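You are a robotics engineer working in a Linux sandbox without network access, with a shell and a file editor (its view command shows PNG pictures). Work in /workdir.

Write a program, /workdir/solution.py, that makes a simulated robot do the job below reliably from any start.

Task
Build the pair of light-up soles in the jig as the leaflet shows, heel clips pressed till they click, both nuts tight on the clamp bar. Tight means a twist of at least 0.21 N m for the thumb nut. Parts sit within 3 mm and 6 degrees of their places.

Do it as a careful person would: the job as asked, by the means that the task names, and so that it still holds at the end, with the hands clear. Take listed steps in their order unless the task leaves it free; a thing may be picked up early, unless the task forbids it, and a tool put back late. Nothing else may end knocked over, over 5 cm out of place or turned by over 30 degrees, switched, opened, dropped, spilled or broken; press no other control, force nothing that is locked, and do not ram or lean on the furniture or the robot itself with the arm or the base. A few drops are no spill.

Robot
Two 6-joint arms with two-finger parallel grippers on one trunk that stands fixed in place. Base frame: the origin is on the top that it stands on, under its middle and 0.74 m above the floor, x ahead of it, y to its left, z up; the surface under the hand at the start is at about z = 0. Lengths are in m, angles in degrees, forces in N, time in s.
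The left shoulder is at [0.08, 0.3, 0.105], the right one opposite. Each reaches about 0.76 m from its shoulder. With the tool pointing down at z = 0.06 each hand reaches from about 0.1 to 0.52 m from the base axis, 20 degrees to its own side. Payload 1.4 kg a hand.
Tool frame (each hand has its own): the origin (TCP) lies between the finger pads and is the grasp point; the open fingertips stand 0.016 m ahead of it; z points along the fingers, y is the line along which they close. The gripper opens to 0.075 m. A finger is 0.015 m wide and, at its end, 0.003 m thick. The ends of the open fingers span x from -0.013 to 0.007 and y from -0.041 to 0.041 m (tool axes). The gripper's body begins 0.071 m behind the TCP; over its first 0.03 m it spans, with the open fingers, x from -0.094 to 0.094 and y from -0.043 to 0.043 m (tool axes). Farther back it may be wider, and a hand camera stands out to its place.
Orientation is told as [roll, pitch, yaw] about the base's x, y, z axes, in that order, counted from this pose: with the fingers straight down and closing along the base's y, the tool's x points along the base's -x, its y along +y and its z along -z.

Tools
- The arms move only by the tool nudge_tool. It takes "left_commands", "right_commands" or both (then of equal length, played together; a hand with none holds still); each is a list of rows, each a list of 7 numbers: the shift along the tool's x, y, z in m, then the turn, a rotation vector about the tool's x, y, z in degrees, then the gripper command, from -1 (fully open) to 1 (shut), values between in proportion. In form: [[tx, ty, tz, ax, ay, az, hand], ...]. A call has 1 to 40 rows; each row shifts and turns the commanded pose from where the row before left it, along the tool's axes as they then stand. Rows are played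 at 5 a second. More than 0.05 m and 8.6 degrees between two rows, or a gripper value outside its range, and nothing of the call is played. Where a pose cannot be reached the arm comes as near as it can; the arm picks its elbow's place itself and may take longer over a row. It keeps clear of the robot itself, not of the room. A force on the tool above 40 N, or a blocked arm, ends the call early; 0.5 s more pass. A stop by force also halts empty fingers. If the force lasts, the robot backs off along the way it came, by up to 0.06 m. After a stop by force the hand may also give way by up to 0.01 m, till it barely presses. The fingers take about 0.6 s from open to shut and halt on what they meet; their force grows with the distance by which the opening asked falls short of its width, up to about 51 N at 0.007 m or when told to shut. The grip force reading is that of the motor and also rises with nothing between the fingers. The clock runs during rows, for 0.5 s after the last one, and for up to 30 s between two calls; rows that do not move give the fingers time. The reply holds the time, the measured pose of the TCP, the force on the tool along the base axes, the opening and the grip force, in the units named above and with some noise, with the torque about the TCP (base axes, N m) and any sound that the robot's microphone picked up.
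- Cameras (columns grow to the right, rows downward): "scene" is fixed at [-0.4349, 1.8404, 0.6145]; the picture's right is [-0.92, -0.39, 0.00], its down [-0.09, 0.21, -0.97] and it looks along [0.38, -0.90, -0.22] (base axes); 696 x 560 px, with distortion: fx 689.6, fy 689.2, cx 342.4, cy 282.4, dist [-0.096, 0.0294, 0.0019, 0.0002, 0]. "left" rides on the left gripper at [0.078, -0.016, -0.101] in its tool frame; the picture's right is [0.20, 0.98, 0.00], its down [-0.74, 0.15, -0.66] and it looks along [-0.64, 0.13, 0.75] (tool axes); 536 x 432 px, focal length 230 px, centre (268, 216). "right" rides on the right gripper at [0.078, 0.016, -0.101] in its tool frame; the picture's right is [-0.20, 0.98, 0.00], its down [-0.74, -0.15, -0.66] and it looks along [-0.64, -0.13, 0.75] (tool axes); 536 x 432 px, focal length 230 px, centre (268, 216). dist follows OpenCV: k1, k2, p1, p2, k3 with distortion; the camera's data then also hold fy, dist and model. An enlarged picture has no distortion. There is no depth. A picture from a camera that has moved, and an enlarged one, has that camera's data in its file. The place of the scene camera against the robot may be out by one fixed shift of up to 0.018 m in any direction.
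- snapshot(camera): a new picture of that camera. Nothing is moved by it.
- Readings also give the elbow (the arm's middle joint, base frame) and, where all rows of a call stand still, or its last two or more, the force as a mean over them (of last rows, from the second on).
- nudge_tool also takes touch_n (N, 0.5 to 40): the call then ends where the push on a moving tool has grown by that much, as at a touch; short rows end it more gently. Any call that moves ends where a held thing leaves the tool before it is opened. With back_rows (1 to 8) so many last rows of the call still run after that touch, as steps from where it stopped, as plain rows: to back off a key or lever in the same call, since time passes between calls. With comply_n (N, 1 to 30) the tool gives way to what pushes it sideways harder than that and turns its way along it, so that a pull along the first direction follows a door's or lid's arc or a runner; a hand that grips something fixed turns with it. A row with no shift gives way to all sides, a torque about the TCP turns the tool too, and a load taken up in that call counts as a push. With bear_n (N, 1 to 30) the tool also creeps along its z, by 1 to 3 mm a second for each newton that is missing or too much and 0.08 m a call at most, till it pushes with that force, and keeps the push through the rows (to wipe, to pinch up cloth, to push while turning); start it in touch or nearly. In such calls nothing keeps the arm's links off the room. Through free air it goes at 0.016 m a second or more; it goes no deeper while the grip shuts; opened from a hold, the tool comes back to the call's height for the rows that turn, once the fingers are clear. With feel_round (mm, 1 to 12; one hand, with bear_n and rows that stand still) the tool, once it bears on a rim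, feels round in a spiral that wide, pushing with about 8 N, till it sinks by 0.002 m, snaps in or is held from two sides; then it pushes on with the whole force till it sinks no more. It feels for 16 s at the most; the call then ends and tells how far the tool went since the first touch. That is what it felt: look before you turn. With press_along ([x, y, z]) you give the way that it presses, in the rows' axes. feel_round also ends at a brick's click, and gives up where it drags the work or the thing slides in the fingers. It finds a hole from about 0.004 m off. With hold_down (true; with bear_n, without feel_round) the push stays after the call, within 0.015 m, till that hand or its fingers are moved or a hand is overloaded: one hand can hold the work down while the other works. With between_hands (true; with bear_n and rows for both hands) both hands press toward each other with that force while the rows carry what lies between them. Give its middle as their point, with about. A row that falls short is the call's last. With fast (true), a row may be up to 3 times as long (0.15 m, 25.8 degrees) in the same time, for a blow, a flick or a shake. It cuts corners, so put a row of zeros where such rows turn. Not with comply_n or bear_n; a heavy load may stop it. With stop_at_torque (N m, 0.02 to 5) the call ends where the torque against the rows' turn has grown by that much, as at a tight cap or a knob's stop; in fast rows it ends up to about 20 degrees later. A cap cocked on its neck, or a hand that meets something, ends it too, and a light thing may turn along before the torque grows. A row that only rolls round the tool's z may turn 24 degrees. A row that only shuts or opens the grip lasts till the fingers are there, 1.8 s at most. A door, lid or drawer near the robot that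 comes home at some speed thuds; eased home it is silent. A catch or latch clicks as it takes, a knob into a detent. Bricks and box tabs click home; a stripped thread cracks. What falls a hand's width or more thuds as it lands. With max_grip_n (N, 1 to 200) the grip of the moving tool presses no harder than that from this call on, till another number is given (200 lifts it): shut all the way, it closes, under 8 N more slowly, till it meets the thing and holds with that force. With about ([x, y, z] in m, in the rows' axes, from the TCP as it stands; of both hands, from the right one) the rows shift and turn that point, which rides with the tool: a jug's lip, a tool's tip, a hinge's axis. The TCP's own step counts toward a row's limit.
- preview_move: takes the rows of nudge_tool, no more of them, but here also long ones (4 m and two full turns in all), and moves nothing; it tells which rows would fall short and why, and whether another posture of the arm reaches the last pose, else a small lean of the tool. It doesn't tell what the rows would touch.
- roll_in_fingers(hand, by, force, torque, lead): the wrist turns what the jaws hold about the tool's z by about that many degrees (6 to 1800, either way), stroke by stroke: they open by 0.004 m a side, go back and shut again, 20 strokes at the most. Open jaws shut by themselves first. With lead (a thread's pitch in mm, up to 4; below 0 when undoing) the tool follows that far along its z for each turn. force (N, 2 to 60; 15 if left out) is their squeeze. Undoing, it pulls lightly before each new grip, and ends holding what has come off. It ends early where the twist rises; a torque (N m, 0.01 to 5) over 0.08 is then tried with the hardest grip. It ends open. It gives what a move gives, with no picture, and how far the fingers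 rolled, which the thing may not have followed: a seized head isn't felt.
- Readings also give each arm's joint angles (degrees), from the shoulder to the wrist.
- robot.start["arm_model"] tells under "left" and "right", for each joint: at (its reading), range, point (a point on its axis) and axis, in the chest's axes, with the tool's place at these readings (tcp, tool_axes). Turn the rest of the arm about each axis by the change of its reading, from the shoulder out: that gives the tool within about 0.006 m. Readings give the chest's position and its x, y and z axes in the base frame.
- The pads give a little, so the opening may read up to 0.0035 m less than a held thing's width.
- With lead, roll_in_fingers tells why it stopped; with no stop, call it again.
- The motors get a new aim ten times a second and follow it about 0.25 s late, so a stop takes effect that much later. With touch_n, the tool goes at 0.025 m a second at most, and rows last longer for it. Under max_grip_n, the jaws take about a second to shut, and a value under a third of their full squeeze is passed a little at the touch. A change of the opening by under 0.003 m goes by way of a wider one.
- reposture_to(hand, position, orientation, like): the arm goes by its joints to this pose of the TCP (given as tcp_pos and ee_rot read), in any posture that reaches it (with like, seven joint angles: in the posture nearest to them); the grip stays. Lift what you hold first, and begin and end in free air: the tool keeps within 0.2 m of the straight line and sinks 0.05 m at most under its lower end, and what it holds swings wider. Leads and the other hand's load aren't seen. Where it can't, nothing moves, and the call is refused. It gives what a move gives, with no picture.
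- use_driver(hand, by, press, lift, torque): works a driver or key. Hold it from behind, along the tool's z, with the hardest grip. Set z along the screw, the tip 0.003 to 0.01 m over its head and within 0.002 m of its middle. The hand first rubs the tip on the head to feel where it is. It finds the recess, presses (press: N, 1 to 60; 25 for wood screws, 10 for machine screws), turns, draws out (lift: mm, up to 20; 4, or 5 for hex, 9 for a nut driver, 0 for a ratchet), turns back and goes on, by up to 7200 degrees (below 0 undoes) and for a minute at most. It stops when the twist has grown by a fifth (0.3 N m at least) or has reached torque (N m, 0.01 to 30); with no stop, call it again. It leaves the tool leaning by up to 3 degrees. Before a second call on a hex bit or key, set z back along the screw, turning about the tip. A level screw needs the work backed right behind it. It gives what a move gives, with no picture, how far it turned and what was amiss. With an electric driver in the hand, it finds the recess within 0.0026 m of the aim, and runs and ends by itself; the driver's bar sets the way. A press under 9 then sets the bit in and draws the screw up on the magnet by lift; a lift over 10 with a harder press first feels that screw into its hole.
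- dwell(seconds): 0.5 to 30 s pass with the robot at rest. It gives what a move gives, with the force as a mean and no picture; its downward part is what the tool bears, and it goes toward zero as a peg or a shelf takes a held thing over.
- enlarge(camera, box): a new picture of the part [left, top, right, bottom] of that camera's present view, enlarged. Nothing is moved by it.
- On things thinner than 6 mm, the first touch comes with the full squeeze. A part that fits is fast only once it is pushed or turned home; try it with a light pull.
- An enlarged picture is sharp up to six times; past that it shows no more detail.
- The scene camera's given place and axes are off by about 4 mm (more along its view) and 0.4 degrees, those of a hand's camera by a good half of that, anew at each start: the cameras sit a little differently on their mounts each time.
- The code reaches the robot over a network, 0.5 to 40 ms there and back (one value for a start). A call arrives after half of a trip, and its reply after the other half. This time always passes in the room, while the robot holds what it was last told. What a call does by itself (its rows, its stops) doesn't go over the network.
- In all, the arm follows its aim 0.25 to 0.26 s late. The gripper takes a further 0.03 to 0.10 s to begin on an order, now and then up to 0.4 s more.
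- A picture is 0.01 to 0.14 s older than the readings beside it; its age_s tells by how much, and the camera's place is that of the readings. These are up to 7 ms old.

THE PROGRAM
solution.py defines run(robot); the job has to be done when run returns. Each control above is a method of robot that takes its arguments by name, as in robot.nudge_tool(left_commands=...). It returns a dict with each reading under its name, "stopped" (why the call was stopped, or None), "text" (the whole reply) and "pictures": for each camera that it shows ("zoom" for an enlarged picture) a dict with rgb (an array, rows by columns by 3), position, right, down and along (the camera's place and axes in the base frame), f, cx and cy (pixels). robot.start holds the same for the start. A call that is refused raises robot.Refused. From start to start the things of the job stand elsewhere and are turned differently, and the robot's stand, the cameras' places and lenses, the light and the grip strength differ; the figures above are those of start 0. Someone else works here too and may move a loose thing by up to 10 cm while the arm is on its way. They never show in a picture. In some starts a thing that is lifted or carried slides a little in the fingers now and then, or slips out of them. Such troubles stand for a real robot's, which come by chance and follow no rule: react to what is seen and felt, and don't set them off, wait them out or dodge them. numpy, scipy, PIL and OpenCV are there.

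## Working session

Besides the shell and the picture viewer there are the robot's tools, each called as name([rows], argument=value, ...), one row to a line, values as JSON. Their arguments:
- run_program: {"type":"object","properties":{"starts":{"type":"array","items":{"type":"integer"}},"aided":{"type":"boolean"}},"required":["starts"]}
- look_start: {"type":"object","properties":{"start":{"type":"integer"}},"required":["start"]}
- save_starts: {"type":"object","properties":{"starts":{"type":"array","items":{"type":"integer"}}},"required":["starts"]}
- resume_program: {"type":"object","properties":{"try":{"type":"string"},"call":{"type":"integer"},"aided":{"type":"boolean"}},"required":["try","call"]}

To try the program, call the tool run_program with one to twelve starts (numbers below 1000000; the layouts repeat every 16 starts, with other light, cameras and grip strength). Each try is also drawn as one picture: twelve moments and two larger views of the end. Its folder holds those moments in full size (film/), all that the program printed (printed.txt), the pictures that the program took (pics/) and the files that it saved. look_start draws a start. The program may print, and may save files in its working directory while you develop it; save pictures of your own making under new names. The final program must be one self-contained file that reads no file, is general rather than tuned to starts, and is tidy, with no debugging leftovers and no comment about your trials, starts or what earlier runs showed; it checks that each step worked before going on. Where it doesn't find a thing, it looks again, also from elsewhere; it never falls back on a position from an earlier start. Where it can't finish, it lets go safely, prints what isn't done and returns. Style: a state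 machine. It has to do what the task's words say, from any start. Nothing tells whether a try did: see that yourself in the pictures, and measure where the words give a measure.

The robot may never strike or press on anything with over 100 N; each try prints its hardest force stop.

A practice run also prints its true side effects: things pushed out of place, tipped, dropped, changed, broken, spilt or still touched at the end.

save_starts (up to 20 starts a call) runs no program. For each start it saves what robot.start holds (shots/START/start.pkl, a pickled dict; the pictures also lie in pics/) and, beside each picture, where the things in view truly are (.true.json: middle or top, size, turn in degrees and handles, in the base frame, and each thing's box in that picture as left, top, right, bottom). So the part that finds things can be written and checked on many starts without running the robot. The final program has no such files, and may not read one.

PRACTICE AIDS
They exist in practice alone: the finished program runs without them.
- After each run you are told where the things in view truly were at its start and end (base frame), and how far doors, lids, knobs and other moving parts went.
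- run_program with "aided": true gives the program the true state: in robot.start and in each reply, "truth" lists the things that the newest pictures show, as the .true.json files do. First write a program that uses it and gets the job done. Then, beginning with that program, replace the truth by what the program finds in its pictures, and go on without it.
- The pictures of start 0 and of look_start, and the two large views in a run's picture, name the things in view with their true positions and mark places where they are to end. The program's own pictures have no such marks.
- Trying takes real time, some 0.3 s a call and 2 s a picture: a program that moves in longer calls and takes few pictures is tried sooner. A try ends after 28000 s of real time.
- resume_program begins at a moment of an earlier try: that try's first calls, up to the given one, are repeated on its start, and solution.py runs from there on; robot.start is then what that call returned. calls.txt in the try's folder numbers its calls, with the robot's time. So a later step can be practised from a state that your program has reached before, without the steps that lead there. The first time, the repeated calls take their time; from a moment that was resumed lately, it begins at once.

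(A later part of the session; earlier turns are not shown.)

```bash
cd /workdir; sed -n 270,560p src/i_job.py
```

```text
            found = [thing for thing in found if thing.side in (0, side)
                     and all(other.distance(thing.frame[:3, 3]) > 20 * MM for other in kin)]
            if found:
                best = max(found, key=lambda thing: thing.merit + 0.05 * thing.lies_level)
                if self.lost:
                    self.bench.things.remove(self.lost)
                    if best.distance(self.lost.frame[:3, 3]) < 10 * MM:
                        best.failures = self.lost.failures
                self.bench.add(best)
                self.lost = None
                return "choose"
        self.tries[self.step] += MOST_TRIES // 2
        raise Trouble(f"the {name} is nowhere to be seen")

    def approach(self):
        """Goes over the part and measures where it lies now."""
        hand, thing, grasp = self.move.hand, self.move.thing, self.move.grasp
        self.use(hand)
        hand.opening, expected = self.move.gap, thing.frame
        self.go(hand, hand.within_reach(thing.frame @ grasp.frame @ flat_pose(0, 0, 45 * MM)))
        if not self.spot(self.look(hand, thing.corners()), thing):
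            thing.failures[hand.name, grasp.label] += 1
            self.lost = thing
            return "search"
        shift = difference(expected, thing.frame)
        turned = wrap(shift[5], SYMMETRY.get(thing.name, 2 * np.pi))
        thing.frame = moved(thing.frame, [0, 0, 0, 0, 0, turned - shift[5]])
        return "grip" if np.linalg.norm(shift[:3]) < 10 * MM and abs(turned) < 10 * DEG else "choose"

    def grip(self):
        hand, thing, grasp = self.move.hand, self.move.thing, self.move.grasp
        goal = off_bench(thing.frame @ grasp.frame)
        hand.slide(goal @ Planner.BACK_OFF)
        hand.settle(goal @ Planner.BACK_OFF, 1 * MM, 2 * MM, tries=3)
        hand.slide(goal, pace=6 * MM)
        hand.settle(goal, 1 * MM, 0.8 * MM, tries=9)
        if thing.name == "insole" and not level_of(thing.name, thing.frame):
            hand.press(2)
        if hand.frame[2, 3] > goal[2, 3] + 3 * MM:
            raise Trouble(f"the fingers did not get down beside the {thing.name}")
        hand.shut()
        if not grasp.fits(hand.gap):
            raise Trouble(f"the fingers missed the {thing.name}")
        hand.load, hand.hold = thing, inverse(hand.frame) @ thing.frame
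        hand.hold[1, 3] = inverse(grasp.frame)[1, 3]
        hand.slide(goal @ Planner.BACK_OFF, pace=8 * MM, rest=0)
        return "fit" if self.move.final else "ferry"

    def ferry(self):
        """Sets the part down on the bench, where it can be taken with a better grasp."""
        hand, thing = self.move.hand, self.move.thing
        goal = self.move.goal @ self.move.grasp.frame
        self.go(hand, goal @ Planner.BACK_OFF)
        hand.slide(shifted(goal, 3 * MM * UP), pace=6 * MM)
        hand.press(3)
        thing.frame = hand.frame @ hand.hold
        thing.frame = flat_pose(*thing.frame[:2, 3], 0, yaw_of(thing.frame))
        thing.lies_level = True
        thing.failures.clear()
        hand.release(self.move.gap)
        hand.slide(goal @ Planner.BACK_OFF)
        return "choose"

    # ---------------------------------------------------------------------------- states: fitting

    @property
    def place(self):
        return self.move.base.frame @ self.move.seat

    def over_seat(self, height):
        """The pose of the hand that holds its load at a height over the seat."""
        return shifted(self.place, height * UP) @ inverse(self.main.hold)

    def take_aim(self):
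        """Measures the load and its seat in one view."""
        hand = self.main
        view = self.look(hand, np.vstack([hand.load.corners(self.place),
                                          hand.load.corners(hand.frame @ hand.hold)]))
        self.gauge_load(view)
        self.gauge_base(view)

    def fit(self):
        """Brings the part over its seat and takes aim, once from afar and once from close by."""
        hand, entry = self.main, ENTRY[self.move.thing.name][0] * MM
        self.go(hand, hand.within_reach(self.over_seat(entry + 25 * MM)))
        self.take_aim()
        hand.slide(hand.within_reach(self.over_seat(entry + 5 * MM)), pace=6 * MM, rest=2)
        self.take_aim()
        hand.sounds, self.tamped = "", hand.load.name in ("heel clip", "clamp bar", "thumb nut")
        return "insert"

    def is_in(self):
        height = difference(self.over_seat(0), self.main.frame)[2]
        return height < ENTRY[self.move.thing.name][1] * MM

    def insert(self):
        """Sets the part down on its seat; if it stays on the rim, lifts it and aims anew."""
        hand, name = self.main, self.move.thing.name
        entry = ENTRY[name][0] * MM
        for _ in range(6):
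            hand.settle(self.over_seat(entry + 2 * MM), 0.4 * MM, 1.2 * MM, 0.3 * DEG)
            hand.press(4)
            for radius in (2 * MM, 3 * MM):
                if not self.is_in():
                    hand.wiggle(radius, SWAY.get(name, 2) * DEG, 4)
                    hand.press(4)
            if self.is_in():
                return {"heel clip": "snap", "thumb nut": "screw"}.get(name, "let_go")
            rise = difference(hand.frame, self.over_seat(entry + 4 * MM))[2]
            hand.slide(shifted(hand.frame, rise * UP), pace=4 * MM)
            hand.settle(self.over_seat(entry + 3 * MM), 0.6 * MM, 1.5 * MM, 0.3 * DEG, tries=3)
            self.take_aim()
        raise Trouble(f"the {name} does not go in")

    def snap(self):
        """Presses a heel clip harder and harder till it is heard to click."""
        hand = self.main
        for force in (8, 13, 18, 24):
            hand.press(force)
            if "snap" in hand.sounds or "click" in hand.sounds:
                return "let_go"
        raise Trouble("the heel clip does not click")

    def let_go(self):
        hand = self.main
        hand.press(7)
        above = self.over_seat(45 * MM)
        self.move.thing.frame = self.place
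        if hand.load.name == "outsole":
            self.bench.jig.shape = jig_shape(bare_slots=(-1,) if hand.load.side > 0 else ())
        hand.release(hand.gap + 9 * MM)
        hand.slide(hand.within_reach(above), rest=2)
        return "check"

    def take_nut(self, force):
        """Rolls back over the nut and grips it. Gives its axis and the yaw that ends the stroke."""
        hand, centre = self.main, self.place[:3, 3] + 8 * MM * UP
        yaws = hand.facing + np.arange(100, -101, -5) * DEG
        room = hand.calibration.room(np.array([flat_pose(*centre, yaw) for yaw in yaws]))
        yaws = yaws[room > min(2 * DEG, np.median(room))]
        yaws = max(np.split(yaws, np.flatnonzero(np.diff(yaws) < -6 * DEG) + 1), key=len)
        hand.roll_to(yaws[0], centre, 18 * DEG, fast=True)
        hand.settle(flat_pose(*centre, yaws[0]), 1.5 * MM, 1.5 * MM, 1.5 * DEG, tries=2)
        hand.shut(force)
        if not self.move.grasp.fits(hand.gap):
            raise Trouble("the thumb nut is not on its stud")
        return centre, yaws[-1]

    def screw(self):
        """Runs the nut down its stud, stroke by stroke, till it meets the bar."""
        hand, turned = self.main, 0.0
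        if hand.load:
            hand.load.frame, self.move.on_stud = self.place, True
            hand.release(NUT_GAP)
        while turned < 10 * 360 * DEG:
            centre, end = self.take_nut(28)
            turned += max(wrap(yaw_of(hand.frame) - end - np.pi) + np.pi, 30 * DEG)
            stopped = hand.roll_to(end, centre, 14 * DEG, fast=True, stop_at_torque=0.12)
            self.open_off_nut()
            if stopped:
                return "tighten"
        raise Trouble("the thumb nut does not run down")

    def open_off_nut(self):
        if not self.move.grasp.fits(self.main.gap):
            raise Trouble("the fingers slid off the thumb nut")
        self.main.open(NUT_GAP)

    def tighten(self):
        """Turns the nut on with the hardest grip till it answers twice with enough twist."""
        hand, twists = self.main, [0.0, 0.0]
        self.take_nut(200)
        while min(twists[-2:]) < TIGHT and len(twists) < 40 and self.move.grasp.fits(hand.gap):
            hand.play([hand.aim @ flat_pose(0, 0, 0, -1.5 * DEG)], rest=2, max_grip_n=200)
            twists.append(hand.twist)
        self.open_off_nut()
        if min(twists[-2:]) < TIGHT:
            self.tries[self.step] += 1
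            return "screw" if self.tries[self.step] < MOST_TRIES else "give_up"
        self.back_off(hand, 40 * MM)
        return "check"

    def find_nut(self):
        """Looks whether a nut that the fingers have lost is still on its stud."""
        hand, nut = self.main, self.move.thing
        above = flat_pose(*self.place[:3, 3] + 50 * MM * UP, hand.facing)
        hand.slide(hand.within_reach(above), rest=2)
        view = self.look(hand, nut.corners(self.place))
        self.gauge_base(view)
        nut.frame = shifted(self.place, 4 * MM * UP)
        if self.gauge(view, [nut], [1, 1, 4, 1, 1, 1], 5 * MM)[0].support < 0.6:
            self.lost, self.move = nut, None
            return "search"
        goal = flat_pose(*self.place[:3, 3] + 8 * MM * UP, hand.facing)
        hand.slide(goal @ Planner.BACK_OFF)
        hand.settle(goal @ Planner.BACK_OFF, 1.5 * MM, 2 * MM, 1.5 * DEG)
        hand.slide(goal, pace=6 * MM)
        return "screw"

    def check(self):
        """Looks whether the part has come to lie in its place."""
        hand, thing = self.main, self.move.thing
        view = self.look(hand, thing.corners())
        self.gauge_base(view)
        thing.frame = self.place
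        self.gauge(view, [thing], [2, 2, 4, 4, 4, 3], 3 * MM)
        fit, frame = self.gauge(view, [thing], [1.5, 1.5, 0.4, 0.2, 0.2, 1.5], 3 * MM)
        miss = difference(self.place, frame)
        if fit.support < SUPPORT.get(thing.name, 0.8) or np.linalg.norm(miss[:2]) > 2.2 * MM:
            if self.tamped:
                raise Trouble(f"the {thing.name} does not sit in its place")
            return "tamp"
        thing.base, thing.seat, thing.lies_level = self.move.base, self.move.seat, False
        self.built[self.step] = thing
        if thing.name in GAUGED:
            self.note_seat(thing, frame)
        return "choose"

    def tamp(self):
        """Presses a part that stands proud home with the shut fingertips."""
        hand, thing = self.main, self.move.thing
        self.tamped, hand.opening = True, 4 * MM
        above = hand.frame
        point = apply(self.place, np.array(TAMP_AT.get(thing.name, (0, 0, 12))) * MM)
        goal = pose(self.over_seat(0)[:3, :3], point + 14 * MM * UP)
        hand.slide(shifted(goal, 12 * MM * UP), goal, pace=6 * MM)
        hand.settle(goal, 1 * MM, 2 * MM, tries=2)
        hand.press(5)
        hand.wiggle(2 * MM, 0, 5)
        hand.opening = self.move.gap
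        hand.slide(goal, above, rest=2)
        return "check"

    # --------------------------------------------------------------------------- states: setbacks

    def recover(self):
        """Backs off after a setback; a part that is still held goes to a free spot."""
        hand, move = self.busy, self.move
        if not self.bench:
            return "survey"
        if not move:
            return "choose"
        if move.on_stud:
            hand.open(NUT_GAP)
            self.back_off(hand, 35 * MM)
            return "find_nut"
        move.thing.failures[hand.name, move.grasp.label] += 1
        if hand.load and move.grasp.fits(hand.gap):
            self.back_off(hand, 25 * MM)
            base, seat = self.seat_of(*self.step)
            self.planner.set_down([move], self.planner.fitting_grasps(move.thing, base.frame @ seat))
            return "ferry"
        if hand.load:
            place = hand.frame @ hand.hold
            move.thing.frame = flat_pose(*place[:2, 3], 0, yaw_of(place))
            self.lost, hand.load = move.thing, None
        move.thing.lies_level &= move.thing.frame[2, 3] == level_of(move.thing.name, move.thing.frame)
        self.move = None
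        hand.open(move.gap)
        self.back_off(hand, 30 * MM)
        return "choose"

    def give_up(self):
        """Sets down what is held and says what is left undone."""
        undone = [{1: "left ", -1: "right ", 0: ""}[side] + name
                  for name, side in STEPS if (name, side) not in self.built]
        print("Not done: " + ", ".join(undone))
        hand = self.busy
        if hand and hand.load:
            try:
                if self.recover() == "ferry":
                    self.ferry()
            except (Trouble, self.robot.Refused):
                hand.press(3)
                hand.release(hand.gap + 9 * MM)
        elif hand and hand.opening < hand.gap - 1 * MM:
            hand.open(hand.gap + 9 * MM)
        return "finish"

    def finish(self):
        if self.busy:
            self.park(self.busy)
        if self.step is None:
            print("Both soles are built and clamped.")


def run(robot):
    job = Job(robot)
    while job.state:
        job.state = job.advance()
```

```bash
cd /workdir; cat src/b_vision.py
```

```text
# -------------------------------------------------------------------------------------- shapes

TOP, FOOT, LIGHT_PAINT, DARK_PAINT, SHINY = range(5)
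COLOURS = ("bench", "slate", "lilac", "white", "green", "black", "orange", "blue", "pink", "red",
           "gold", "brass", "steel")


class Solid:
    """Height maps of the top and the underside of a body, for testing lines of sight."""
    CELL = 0.5

    def __init__(self, layers):
        points = np.vstack([loop for loop, _, _ in layers])
        self.low = np.r_[points.min(0) - 1, min(layer[1] for layer in layers)]
        self.high = np.r_[points.max(0) + 1, max(layer[2] for layer in layers)]
        size = np.ceil((self.high - self.low)[:2] / self.CELL).astype(int) + 1
        self.bottom = np.full(size[::-1], 1.0, np.float32)
        self.top = np.zeros(size[::-1], np.float32)
        for loop, bottom, top in layers:
            corners = [np.round((loop - self.low[:2]) / self.CELL * 16).astype(np.int32)]
            cv2.fillPoly(self.bottom, corners, float(bottom), shift=4)
            cv2.fillPoly(self.top, corners, float(top), shift=4)
        empty = cv2.dilate((self.top <= self.bottom).astype(np.uint8), np.ones((3, 3))) > 0
        self.top = cv2.erode(self.top, np.ones((3, 3)))
        self.top[empty] = -1

    def contains(self, points):
        cell = np.round((points[..., :2] - self.low[:2]) / self.CELL).astype(int)
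        col = np.clip(cell[..., 0], 0, self.top.shape[1] - 1)
        row = np.clip(cell[..., 1], 0, self.top.shape[0] - 1)
        return (points[..., 2] > self.bottom[row, col]) & (points[..., 2] < self.top[row, col])

    def hides(self, points, eye):
        ray = eye - points
        ray[np.abs(ray) < 1e-6] = 1e-6
        first, second = (self.low - points) / ray, (self.high - points) / ray
        enter = np.maximum(np.minimum(first, second).max(1), 0.5 / np.linalg.norm(ray, axis=1))
        leave = np.minimum(np.maximum(first, second).min(1), 1)
        hit = enter < leave
        along = enter[hit, None] + (leave - enter)[hit, None] * np.linspace(0.01, 0.99, 28)
        hit[hit] = self.contains(points[hit, None] + along[..., None] * ray[hit, None]).any(1)
        return hit


class Shape:
    """A body as a camera sees it: points along its edges. It is described in millimetres.

    Each row of `edges` holds a point, the tangent, the direction into the face of known colour,
    the kind of edge, the colour and the length of edge that the point stands for.
    """

    def __init__(self, colour, outline, height, spacing=2.0):
        self.colour, self.outline, self.spacing = colour, outline, spacing
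        self.height, self.radius = height * MM, np.linalg.norm(outline, axis=1).max() * MM
        self.edges = np.zeros((0, 12))
        self.walls, self.solids, self.layers = [], [], []
        self.roughness = 0.2 * MM

    def edge(self, loop, z, kind=TOP, colour=None, closed=True):
        """Adds a level edge; its face lies to the left of the way in which it runs."""
        ends = np.vstack([loop, loop[:1]]) if closed else np.asarray(loop)
        length = np.r_[0, np.cumsum(np.linalg.norm(np.diff(ends, axis=0), axis=1))]
        count = max(3, int(round(length[-1] / self.spacing)))
        at = (np.arange(count) + 0.5) * length[-1] / count

        def point(offset):
            return np.c_[np.interp(at + offset, length, ends[:, 0]),
                         np.interp(at + offset, length, ends[:, 1])]

        tangent = np.c_[unit(point(0.3) - point(-0.3)), np.zeros(count)]
        inward = np.tile(UP, (count, 1)) if kind == FOOT else np.cross(UP, tangent)
        tags = [kind, COLOURS.index(colour or self.colour), length[-1] / count]
        rows = np.c_[point(0), np.full(count, z), tangent, inward, np.tile(tags, (count, 1))]
        self.edges = np.vstack([self.edges, rows])

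    def line(self, start, end, inward):
        """Adds a straight edge in any direction."""
        count = max(2, int(np.linalg.norm(end - start) / self.spacing))
        tags = [*unit(end - start), *inward, TOP, COLOURS.index(self.colour), self.spacing]
        self.edges = np.vstack([self.edges, [[*(start + share * (end - start)), *tags]
                                             for share in np.linspace(0.15, 0.8, count)]])

    def wall(self, loop, bottom, top, colour=None, closed=True):
        """Adds an upright wall, whose outline depends on where it is seen from."""
        self.walls.append((loop, bottom, top, COLOURS.index(colour or self.colour), closed))

    def block(self, loop, bottom, top):
        self.edge(loop, top)
        self.edge(loop, bottom, FOOT)
        self.wall(loop, bottom, top)

    def solid(self, *layers):
        """Adds matter from layers (loop, underside, top), later ones drawn over earlier ones."""
        self.layers += layers
        self.solids.append(Solid(layers))

    def edges_seen_from(self, eye):
        edges = self.edges
        outward = np.cross(edges[:, 3:6], UP)
        facing = np.sum(outward * unit(eye - edges[:, :3]), 1)
        rows = [edges[np.where(edges[:, 9] == FOOT, facing > 0.12, eye[2] > edges[:, 2])]]
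        for loop, bottom, top, colour, closed in self.walls:
            along = unit(np.roll(loop, -1, 0) - loop)
            front = np.sum(np.c_[along[:, 1], -along[:, 0]] * (eye[:2] - loop), 1) > 0
            for i in np.flatnonzero(front != np.roll(front, 1)):
                before = along[i - 1]
                convex = before[0] * along[i, 1] - before[1] * along[i, 0] > 0
                if convex and (closed or 0 < i < len(loop) - 1):
                    inward = along[i] if front[i] else -before
                    inward = unit(inward + 0.5 * np.array([-along[i, 1], along[i, 0]]))
                    count = max(2, int((top - bottom) / self.spacing))
                    heights = bottom + (top - bottom) * np.linspace(0.15, 0.85, count)
                    rows.append([[*loop[i], z, *UP, *inward, 0, FOOT, colour, self.spacing]
                                 for z in heights])
        return np.vstack(rows)


# -------------------------------------------------------------------------------------- vision

BENCH_CHROMA = np.array([-0.38, 0.08])
NEARBY = tuple(itertools.product((0, 3, -3), repeat=2))


def ramp(values, low, high):
    return np.clip((values - low) / (high - low), 0, 1)


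def chroma(rgb):
    logs = np.log(np.maximum(rgb, 0) + 6.0)
    return logs[..., 0] - logs[..., 1], logs[..., 2] - logs[..., 1]


def bench_colour(rgb):
    """The colour of the bench top in a picture; None if too little of it shows."""
    pixels = cv2.blur(rgb, (3, 3))[::3, ::3].reshape(-1, 3).astype(np.float32)
    tints = np.stack(chroma(pixels), 1)
    centre = BENCH_CHROMA
    for radius in (0.16, 0.12, 0.09, 0.07):
        near = np.linalg.norm(tints - centre, axis=1) < radius
        if near.sum() < 400:
            return None
        centre = np.median(tints[near], 0)
    return np.median(pixels[near], 0)


def likeness(colour, rgb, bench):
    """How much pixels look like the named colour (0 to 1), given the colour of the bench."""
    cast = (np.array(chroma(bench)) - BENCH_CHROMA).tolist()
    red, blue = chroma(rgb)
    red, blue = red - cast[0], blue - cast[1]
    light = rgb[..., 1] / float(bench[1])
    grey = (ramp(red, -0.27, -0.19) * ramp(red, 0.16, 0.08)
            * ramp(blue, 0.30, 0.22) * ramp(blue, -0.25, -0.12))
    if colour == "bench":
        return (ramp(red, -0.2, -0.28) * ramp(red, -0.75, -0.6)
                * ramp(blue, -0.12, -0.03) * ramp(blue, 0.3, 0.2))
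    if colour == "slate":
        return grey * ramp(light, 1.3, 1.0)
    if colour == "white":
        return grey * ramp(light, 0.45, 0.8)
    if colour == "black":
        return ramp(light, 0.7, 0.5) * np.maximum(grey, ramp(light, 0.3, 0.2))
    if colour == "steel":
        return ramp(red, -0.3, -0.2) * ramp(red, 0.35, 0.2) * ramp(blue, -0.4, -0.2)
    if colour == "lilac":
        return ramp(blue, 0.16, 0.3) * ramp(red, -0.25, -0.1)
    if colour == "green":
        return ramp(blue, -0.08, -0.2) * ramp(red, -0.3, -0.45)
    if colour == "blue":
        return ramp(blue, 0.2, 0.32) * ramp(red, -0.25, -0.42)
    if colour == "pink":
        return (ramp(red, 0.04, 0.13) * ramp(red, 0.75, 0.6)
                * ramp(blue, -0.08, 0.02) * ramp(blue - red, 0.2, 0.1))
    if colour == "red":
        return ramp(red, 0.4, 0.6) * ramp(blue, -0.45, -0.3)
    if colour == "orange":
        return ramp(blue, -0.3, -0.5) * ramp(red, 0.33, 0.43)
    brass = ramp(blue, -0.25, -0.5)
    return brass if colour == "brass" else brass * ramp(red, 0.48, 0.38) * ramp(red, -0.45, -0.3)


class Picture:
    """A camera's picture; `free` marks the pixels that the gripper does not cover."""

    def __init__(self, shot, bench):
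        self.rgb = shot["rgb"]
        self.focal = shot["f"]
        self.centre = np.array([shot["cx"], shot["cy"]]) - 0.5
        self.size = np.array(self.rgb.shape[1::-1])
        self.bench = bench
        self.free = np.ones(self.rgb.shape[:2], np.uint8)

    def mask(self, colour):
        smooth = cv2.GaussianBlur(self.rgb.astype(np.float32), (0, 0), 0.6)
        return likeness(colour, smooth, self.bench) > 0.5

    def bare(self):
        return self.mask("bench")

    def project(self, points):
        return self.focal * points[..., :2] / np.maximum(points[..., 2:], 1e-3) + self.centre

    def rays(self, pixels):
        flat = (np.asarray(pixels, float) - self.centre) / self.focal
        return np.concatenate([flat, np.ones_like(flat[..., :1])], -1)

    def shows(self, pixels, margin=2):
        inside = ((pixels > margin) & (pixels < self.size - 1 - margin)).all(-1)
        cell = np.clip(pixels.round(), 0, self.size - 1).astype(int)
        return inside & (self.free[cell[..., 1], cell[..., 0]] > 0)

    def sample(self, pixels):
        return cv2.remap(self.rgb.astype(np.float32), pixels.astype(np.float32), None,
                         cv2.INTER_LINEAR, borderMode=cv2.BORDER_REPLICATE)

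    def cover(self, points, margin):
        hull = cv2.convexHull(self.project(points).round().clip(-9000, 9000).astype(np.int32))
        cv2.fillConvexPoly(self.free, hull, 0)
        cv2.polylines(self.free, [hull], True, 0, max(1, int(2 * margin * self.focal)))

    def match_edges(self, edges, reach):
        """Looks across each edge for the step in colour that belongs to it.

        Gives the pixel that was found, the direction of the search and the strength of the find.
        """
        pixel = self.project(edges[:, :3])
        along = unit(self.project(edges[:, :3] + 1e-4 * edges[:, 3:6]) - pixel)
        across = np.c_[along[:, 1], -along[:, 0]]
        inward = self.project(edges[:, :3] + 1e-4 * edges[:, 6:9]) - pixel
        across *= -np.sign(np.sum(across * inward, 1) + 1e-12)[:, None]
        limit = np.clip(reach * self.focal / edges[:, 2], 1.6, 28)
        span = int(np.ceil(limit.max())) + 3
        offsets = np.arange(-span, span + 0.1, 0.5)
        line = pixel[:, None] + offsets[None, :, None] * across[:, None]
        rgb = sum(self.sample(line + side * along[:, None]) for side in (-1.2, 0, 1.2)) / 3
        inner, outer = rgb[:, :-6], rgb[:, 6:]
        slope = rgb[:, 4:-2] - rgb[:, 2:-4]
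        steep = np.linalg.norm(slope, axis=2)
        darker = ramp((inner - outer).sum(2) / (inner.sum(2) + 30), 0.0, 0.05)
        score = np.zeros_like(steep)
        for colour in np.unique(edges[:, 10]).astype(int):
            rows = edges[:, 10] == colour
            like = likeness(COLOURS[colour], rgb[rows], self.bench)
            top = (edges[rows, 9] == TOP)[:, None]
            alike = like[:, 6:] * (1 - top * (0.5 + 0.5 * darker[rows]))
            score[rows] = 0.25 + 0.75 * like[:, :-6] * (1 - alike)
        light, dark = edges[:, 9] == LIGHT_PAINT, edges[:, 9] == DARK_PAINT
        score[light] = darker[light]
        score[dark] = ramp((outer - inner).sum(2) / (outer.sum(2) + 30), 0.0, 0.05)[dark]
        score[edges[:, 9] == SHINY] = 1
        grain = 5 + 0.06 * np.minimum(inner.mean(2), outer.mean(2))
        score *= steep ** 2 / (steep ** 2 + grain ** 2)
        peak = (steep >= np.roll(steep, 1, 1)) & (steep > np.roll(steep, -1, 1))
        offsets = offsets[3:-3]
        score *= peak & (np.abs(offsets) <= limit[:, None])
        score[:, [0, -1]] = 0
        best = np.argmax(score * np.exp(-0.7 * (offsets / limit[:, None]) ** 2), 1)
        best = best.clip(1, len(offsets) - 2)
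        rows = np.arange(len(edges))
        before, at, after = (steep[rows, best + k] for k in (-1, 0, 1))
        fine = np.clip(0.25 * (before - after) / np.minimum(before - 2 * at + after, -1e-6),
                       -0.25, 0.25)
        found = pixel + (offsets[best] + fine)[:, None] * across
        return found, across, score[rows, best] * self.shows(found)


def visible_edges(bodies, others):
    """The edge points of bodies (shape, pose in the camera) that nothing hides, in the camera."""
    rows = []
    for shape, frame in bodies:
        edges = shape.edges_seen_from(inverse(frame)[:3, 3] / MM)
        edges[:, :3] = apply(frame, edges[:, :3] * MM)
        edges[:, 3:6] = edges[:, 3:6] @ frame[:3, :3].T
        edges[:, 6:9] = edges[:, 6:9] @ frame[:3, :3].T
        rows.append(edges)
    edges = np.vstack(rows)
    edges = edges[(edges[:, 2] > 0.02) & (np.abs(edges[:, :2]).max(1) < 1.3 * edges[:, 2])]
    for shape, frame in list(bodies) + list(others):
        back = inverse(frame)
        for solid in shape.solids:
            edges = edges[~solid.hides(apply(back, edges[:, :3]) / MM, back[:3, 3] / MM)]
    return edges


class Fit:
    """The outcome of `fit_edges`.

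    `frame` is where the pivot is seen from the camera; `step` is its shift and turn, in its own
    frame, and `spread` their covariance. `seen` is the length of
    edge in view (mm) and `support` the part of it that was found where it belongs.
    """

    def __init__(self, pivot, step, spread, seen, support):
        self.frame = pivot @ moved(np.eye(4), step)
        self.step, self.spread, self.seen, self.support = step, spread, seen, support


def fit_edges(pictures, bodies, pivot, doubt, reach, others=(), start=None):
    """Moves bodies, as one, till their edges lie on those in pictures taken from one place.

    `doubt` holds the six standard deviations of their pose in the frame `pivot`, `reach` is how
    far off their edges may be at first, and `others` are bodies that may hide them.
    """
    prior = np.diag(1 / np.square(doubt))
    step = np.zeros(6) if start is None else np.array(start, float)
    to_pivot, weight, seen, support = inverse(pivot), prior, 0.0, 0.0
    pictures = sorted(pictures, key=lambda picture: -picture.focal)
    reaches = [reach]
    while reaches[-1] > 1.2 * MM:
        reaches.append(reaches[-1] * 0.62)
    for reach in reaches + [1.0 * MM]:
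        change = pivot @ moved(np.eye(4), step) @ to_pivot
        edges = visible_edges([(shape, change @ frame) for shape, frame in bodies], others)
        matches, seen = [], 0.0
        for picture in pictures:
            mine = picture.shows(picture.project(edges[:, :3]), 4)
            if mine.any():
                found, across, strength = picture.match_edges(edges[mine], reach)
                matches.append(np.c_[
                    apply(to_pivot @ inverse(change), edges[mine, :3]), picture.rays(found)[:, :2],
                    across, strength, edges[mine, 11], np.full(mine.sum(), picture.focal)])
            edges = edges[~mine]
        if not matches:
            return Fit(pivot, step, np.linalg.inv(prior), 0.0, 0.0)
        matches = np.vstack(matches)
        local, ray, across = matches[:, :3], matches[:, 3:5], matches[:, 5:7]
        strength, length, focal = matches[:, 7:].T
        for _ in range(4):
            turned = local @ turn(step[3:]).T
            point = apply(pivot, turned + step[:3])
            flat = point[:, :2] / point[:, 2:]
            miss = np.sum((ray - flat) * across, 1) * point[:, 2]
            normal = np.c_[across, -np.sum(across * flat, 1)] @ pivot[:3, :3]
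            slopes = np.c_[normal, np.cross(turned, normal)]
            noise = np.hypot(bodies[0][0].roughness, 0.3 * point[:, 2] / focal)
            scale = np.maximum(1.5 * noise, 0.4 * reach)
            trust = ramp(strength, 0.08, 0.5) / (1 + (miss / scale) ** 2) ** 2
            weights = trust * length / 8 / np.maximum(noise, 0.25 * reach) ** 2
            weight = prior + slopes.T @ (slopes * weights[:, None])
            step = step + np.linalg.solve(weight, slopes.T @ (weights * miss) - prior @ step)
        seen = length.sum()
        support = length[(strength > 0.15) & (np.abs(miss) < 2.5 * noise)].sum() / seen
    return Fit(pivot, step, np.linalg.inv(weight), seen, support)


def fit_with_care(pictures, bodies, pivot, doubt, reach, others=(), shifts=NEARBY):
    """As `fit_edges`, but a poor fit is tried again from some shifted poses."""
    best = fit_edges(pictures, bodies, pivot, doubt, reach, others)
    for x, y in shifts:
        if best.support > 0.92:
            break
        start = [x * MM, y * MM, 0, 0, 0, 0]
        fit = fit_edges(pictures, bodies, pivot, doubt, 2 * MM, others, start)
        best = fit if fit.support > best.support + 0.02 else best
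    return best


def blobs(picture, colour, smallest=12):
    """The patches of a colour: for each its pixels and the share of bench around it."""
    mask = (picture.mask(colour) & picture.free).astype(np.uint8)
    if colour in ("black", "white", "slate"):
        mask = cv2.morphologyEx(mask, cv2.MORPH_OPEN, np.ones((3, 3)))
    count, labels, stats, _ = cv2.connectedComponentsWithStats(
        cv2.morphologyEx(mask, cv2.MORPH_CLOSE, np.ones((3, 3))))
    for label, (left, top, width, height, area) in enumerate(stats[1:], 1):
        if area >= smallest:
            corner = np.maximum([left - 6, top - 6], 0)
            box = np.s_[corner[1]:top + height + 6, corner[0]:left + width + 6]
            pixels = np.argwhere(labels[box] == label)[:, ::-1].astype(np.int32)
            hull = cv2.fillConvexPoly(np.zeros_like(mask[box]), cv2.convexHull(pixels), 1)
            ring = cv2.dilate(hull, np.ones((11, 11))) > cv2.dilate(hull, np.ones((5, 5)))
            ring &= picture.free[box] > 0
            yield pixels + corner, picture.bare[box][ring].mean() if ring.any() else 0.0


def on_plane(picture, camera, pixels, height):
    """Where the lines of sight through pixels meet a level plane."""
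    rays = picture.rays(pixels) @ camera[:3, :3].T
    return camera[:3, 3] + rays * ((height - camera[2, 3]) / np.minimum(rays[..., 2:], -1e-3))


def plan_view(picture, camera, centre, height, cells, cell):
    """A level plane as seen from above: its colours, which cells show, and where they are."""
    steps = (np.arange(2 * cells + 1) - cells) * cell
    grid = np.stack([*np.meshgrid(centre[0] + steps, centre[1] + steps),
                     np.full((len(steps), len(steps)), height)], -1)
    points = apply(inverse(camera), grid)
    pixels = picture.project(points).clip(-9000, 9000)
    return picture.sample(pixels), picture.shows(pixels, 0) & (points[..., 2] > 0.01), grid


def match_outline(picture, camera, shape, centre, base, leeway, yaws):
    """Slides and turns a shape's silhouette over the picture near a point of a level plane.

    Gives for each yaw the best match as (score up to 1, pose).
    """
    cell = np.clip(shape.radius / 30, 1 * MM, 4 * MM)
    top = base + shape.height
    sweep = (camera[:2, 3] - centre[:2]) * shape.height / (camera[2, 3] - base)
    half = int((shape.radius + np.linalg.norm(sweep)) / cell) + 5
    rgb, shown, grid = plan_view(picture, camera, centre, top, half + int(leeway / cell), cell)
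    like = (likeness(shape.colour, rgb, picture.bench) * shown).astype(np.float32)
    inside = (like - likeness("bench", rgb, picture.bench) * shown).astype(np.float32)
    results = []
    for yaw in yaws:
        outline = shape.outline * MM @ turn([0, 0, yaw])[:2, :2].T
        template = np.zeros((2 * half + 1, 2 * half + 1), np.uint8)
        for share in np.linspace(0, 1, 9):
            corners = ((outline + share * sweep) / cell + half) * 16
            cv2.fillPoly(template, [corners.round().astype(np.int32)], 1, shift=4)
        ring = cv2.dilate(template, np.ones((9, 9))) - template
        scores = (cv2.matchTemplate(inside, template.astype(np.float32), cv2.TM_CCORR)
                  - cv2.matchTemplate(like, ring.astype(np.float32), cv2.TM_CCORR))
        _, score, _, (col, row) = cv2.minMaxLoc(scores / template.sum())
        results.append((score, flat_pose(*grid[row + half, col + half, :2], base, yaw)))
    return results
```

```bash
cd /workdir; cat dev/x_bob.py; echo ------; cat dev/jobrun.py; echo ------; cat dev/sm.sh; echo -----; cat dev/ed.py; echo ----; cat dev/base.py | head -40
```

```text
from jobrun import *
def bob(hand,frame,level,height,angle,tries,B,gain=1.0):
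    errs=[]
    for k in range(tries):
        miss=difference(hand.frame,frame);errs.append(np.linalg.norm(miss[:2])*1e3)
        if k and np.linalg.norm(miss[:2])<level and abs(miss[2])<height and np.linalg.norm(miss[3:])<angle: break
        aim=moved(hand.aim,gain*miss.clip(-ONE_STEP,ONE_STEP))
        q=hand.linkage.joints_at(aim)
        hand.play([hand.linkage.chain(q+s*B*DEG)[0] for s in(1,1,0.5)]+[aim],rest=1)
    return k,errs
def run(robot):
    job=drive(robot,until=lambda j:j.state=='choose');robot=job.robot;VERB[0]=0
    hand=job.main;job.use(hand);hand.opening=10*MM;rng=np.random.default_rng(1)
    jig=job.bench.jig
    for slot in(1,-1):
        base_=flat_pose(*apply(jig.frame,[0,slot*SLOT*MM,12*MM]),hand.facing if slot==0 else (0 if slot>0 else 60*DEG))
        job.go(hand,base_@flat_pose(0,0,20*MM));hand.slide(base_@flat_pose(0,0,4*MM));hand.press(3);z0=hand.frame[2,3];base_[2,3]=z0
        for i in range(8):
            for method,B in(('old',None),('bobA',np.array([.6,-.7,-1.4,1.6,1,1.2])),('bobB',np.array([0,-.5,-1.2,1.4,0,0])),('bobC',np.array([.9,-1,-2,2.4,1.5,1.8]))):
                hand.slide(shifted(hand.frame,5*MM*UP),pace=4*MM)
                goal=base_@flat_pose(*rng.uniform(-1.5,1.5,2)*MM,2*MM,rng.uniform(-.5,.5)*DEG);n0=robot.n
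                errs=[]
                if B is None: hand.settle(goal,.4*MM,1.2*MM,.3*DEG)
                else: k,errs=bob(hand,goal,.4*MM,1.2*MM,.3*DEG,6,B)
                n=robot.n-n0;a=difference(goal,hand.frame);hand.press(4);b=difference(goal,hand.frame)
                rad=unit((goal[:3,3]-hand.foot)*[1,1,0]);M=np.kron(np.eye(2),np.array([rad,np.cross(UP,rad),UP]))
                log('RES',method,n,*d6(M@a),*d6(M@b),'|',np.round(errs,1))
    job.back_off(hand,40*MM)
------
from devrun import *
import traceback
def wrapf(obj,name,after):
    f=getattr(obj,name)
    def g(*a,**k):
        r=f(*a,**k);after(r,*a,**k);return r
    setattr(obj,name,g)
JOB=[None];VERB=[1]
def extra(r): return (r['stopped'] or '')+' '.join(l for l in r['text'].split('\n') if not l.startswith(('left_','right_','time_s','chest','left joints','right joints')))[:260]
def relof(h):
    j=JOB[0];m=j.move
    if m is not None and h.load is not None and m.final: return 'rel '+str(show(inverse(m.base.frame@m.seat)@h.frame@h.hold))
    return 'at '+str(show(h.frame))
def p_play(r,h,aims,rest=0,**o):
    e=extra(r)
    if o or e: log(f'   [{h.robot.n}] {h.name[0]} {o}',relof(h),'F',h.force,'T',h.twist,'gap',mm(h.gap),e)
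wrapf(Hand,'play',p_play)
wrapf(Hand,'settle',lambda r,h,f,*a,**k: VERB[0] and log(f'   [{h.robot.n}] settled',d6(difference(f,h.frame))))
FITS=[];LAST=[None]
def p_fit(r,pics,bodies,pivot,doubt,reach,others=(),start=None):
    FITS.append(r);r.change=r.frame@inverse(pivot);LAST[0]=r.all=(pics,bodies,others,r)
wrapf(base,'fit_edges',p_fit)
def pic(tag):
    pics,bodies,others,r=LAST[0]
    ims=[draw(p,[(s,r.change@f) for s,f in bodies],others,scale=1.5) for p in pics]
    savepic(f'v{JOB[0].robot.n:04d}_{tag}',np.hstack([cv2.resize(i,(804,648)) for i in ims]))
def p_g(tag):
    def f(r,j,view,*a,**k):
        if FITS:
            b=max(FITS,key=lambda x:x.support)
            if VERB[0]: log(f'   [{j.robot.n}] {tag} n={len(FITS)} sup {b.support:.2f} seen {b.seen:.0f} step',d6(b.step),(relof(view.hand) if tag=='jig' and view.hand.load else ''))
            LAST[0]=b.all
            if b.support<.75 or VERB[0]>1: pic(tag)
        FITS.clear()
    return f
def p_gauge(r,j,view,things,doubt,*a,**k):
    thing=things[0];b=r[0];LAST[0]=b.all;log(f'   [{j.robot.n}] gauge {thing.name} z{doubt[2]} sup {b.support:.2f} seen {b.seen:.0f} step',d6(b.step))
    if b.support<.75 or VERB[0]>1: pic(thing.name.split()[-1]+str(doubt[2]))
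    FITS.clear()
wrapf(Job,'gauge',p_gauge)
wrapf(Job,'take_aim',lambda r,j:log('        ->',relof(j.main)))
for n,t in(('gauge_load','load'),('spot','spot')):
    if hasattr(Job,n): wrapf(Job,n,p_g(t))
wrapf(Job,'look',lambda *a,**k:FITS.clear())
def p_print(*a): print(*a);log('!!',*a)
base.print=p_print
def drive(robot,ck=None,until=lambda j:False):
    if ck: robot,job=restore(robot,ck if ck[0]=='/' else '/workdir/runs/'+ck)
    else: robot=Counting(robot);job=Job(robot)
    JOB[0]=job
    while job.state and not until(job):
        m=job.move
        log(f'== {job.state} {job.step} [{robot.n}] t={robot.t:.0f}',(f'{m.hand.name} {"final" if m.final else show(m.goal)[[0,1,5]]} thing {show(m.thing.frame)} grasp {show(m.grasp.frame)} gap {mm(m.gap)}' if job.state=='approach' else ''))
        try:
            job.state=job.advance()
            if job.state=='recover' and LAST[0]: pic('trouble')
        except Exception as e:
            log(traceback.format_exc());print('CRASH',job.state,job.step,repr(e))
            break
        if job.state: save(robot,job,f'{robot.n}_{job.state}')
    log('END',job.state,job.step,f't={robot.t:.0f} cpu={time.process_time():.0f}')
    return job

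def offline(run,ck,**k):
    """replays a run's trace from a checkpoint, in tmp/off"""
    os.makedirs('/workdir/tmp/off',exist_ok=True);os.chdir('/workdir/tmp/off');os.system('rm -f *')
    try: return drive(Replay(run,int(ck.split('_')[0])),f'{run}/ck_{ck}.pkl',**k)
    except EndOfTrace as e: print('end of trace',e);return JOB[0]

base.log=log;base.show=show;base.savepic=savepic
------
#!/bin/bash
# compact summary of runs
for r in "$@"; do echo "#### $r"; grep -E -B${B:-0} '^!!|^== search|^END|left the tool|Traceback' /workdir/runs/$r/log.txt | grep -v '^--' | cut -c1-${W:-170}; done
-----
def sub(p,a,b):
    p='/workdir/src/'+p if '/' not in p else p
    s=open(p).read();assert s.count(a)==1,(p,a,s.count(a));open(p,'w').write(s.replace(a,b))
def between(p,a,b,new):
    p='/workdir/src/'+p if '/' not in p else p
    s=open(p).read();i=s.index(a);j=s.index(b,i) if b else len(s);open(p,'w').write(s[:i]+new+s[j:])
----
import sys,pickle,os
sys.path.insert(0,'/workdir/dev')
for _f in sorted(os.listdir('/workdir/src')):
    if _f.endswith('.py') and _f[0] in os.environ.get('PARTS','abcdefghij'): exec(compile(open('/workdir/src/'+_f).read(),'/workdir/src/'+_f,'exec'))
from mont import mont
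from kin import Arm as KArm, cam_pose, pose_of, IDX
np.set_printoptions(precision=3,suppress=True,linewidth=170)
def loadlog(r): return pickle.load(open(f'/workdir/runs/{r}/log.pkl','rb'))
def draw(pic,bodies,others=(),scale=2,reach=1e-3,match=True):
    im=pic.rgb.astype('f4');im[pic.free==0]*=0.6;im[pic.free==0,2]+=40
    im=cv2.resize(im.clip(0,255).astype('u1'),None,fx=scale,fy=scale,interpolation=cv2.INTER_CUBIC)
    e=visible_edges(bodies,others);p=pic.project(e[:,:3]);ok=pic.shows(p,4);e=e[ok];p=p[ok]
    if len(e)==0: return im
    f,a,s=pic.match_edges(e,reach)
    for q,ss in zip(p,s):
        c=tuple(int(round(v*16)) for v in (q+.5)*scale-.5)
        cv2.circle(im,c,14,(0,255,0) if ss>.15 else (255,0,0),-1,cv2.LINE_AA,4)
    return im
```

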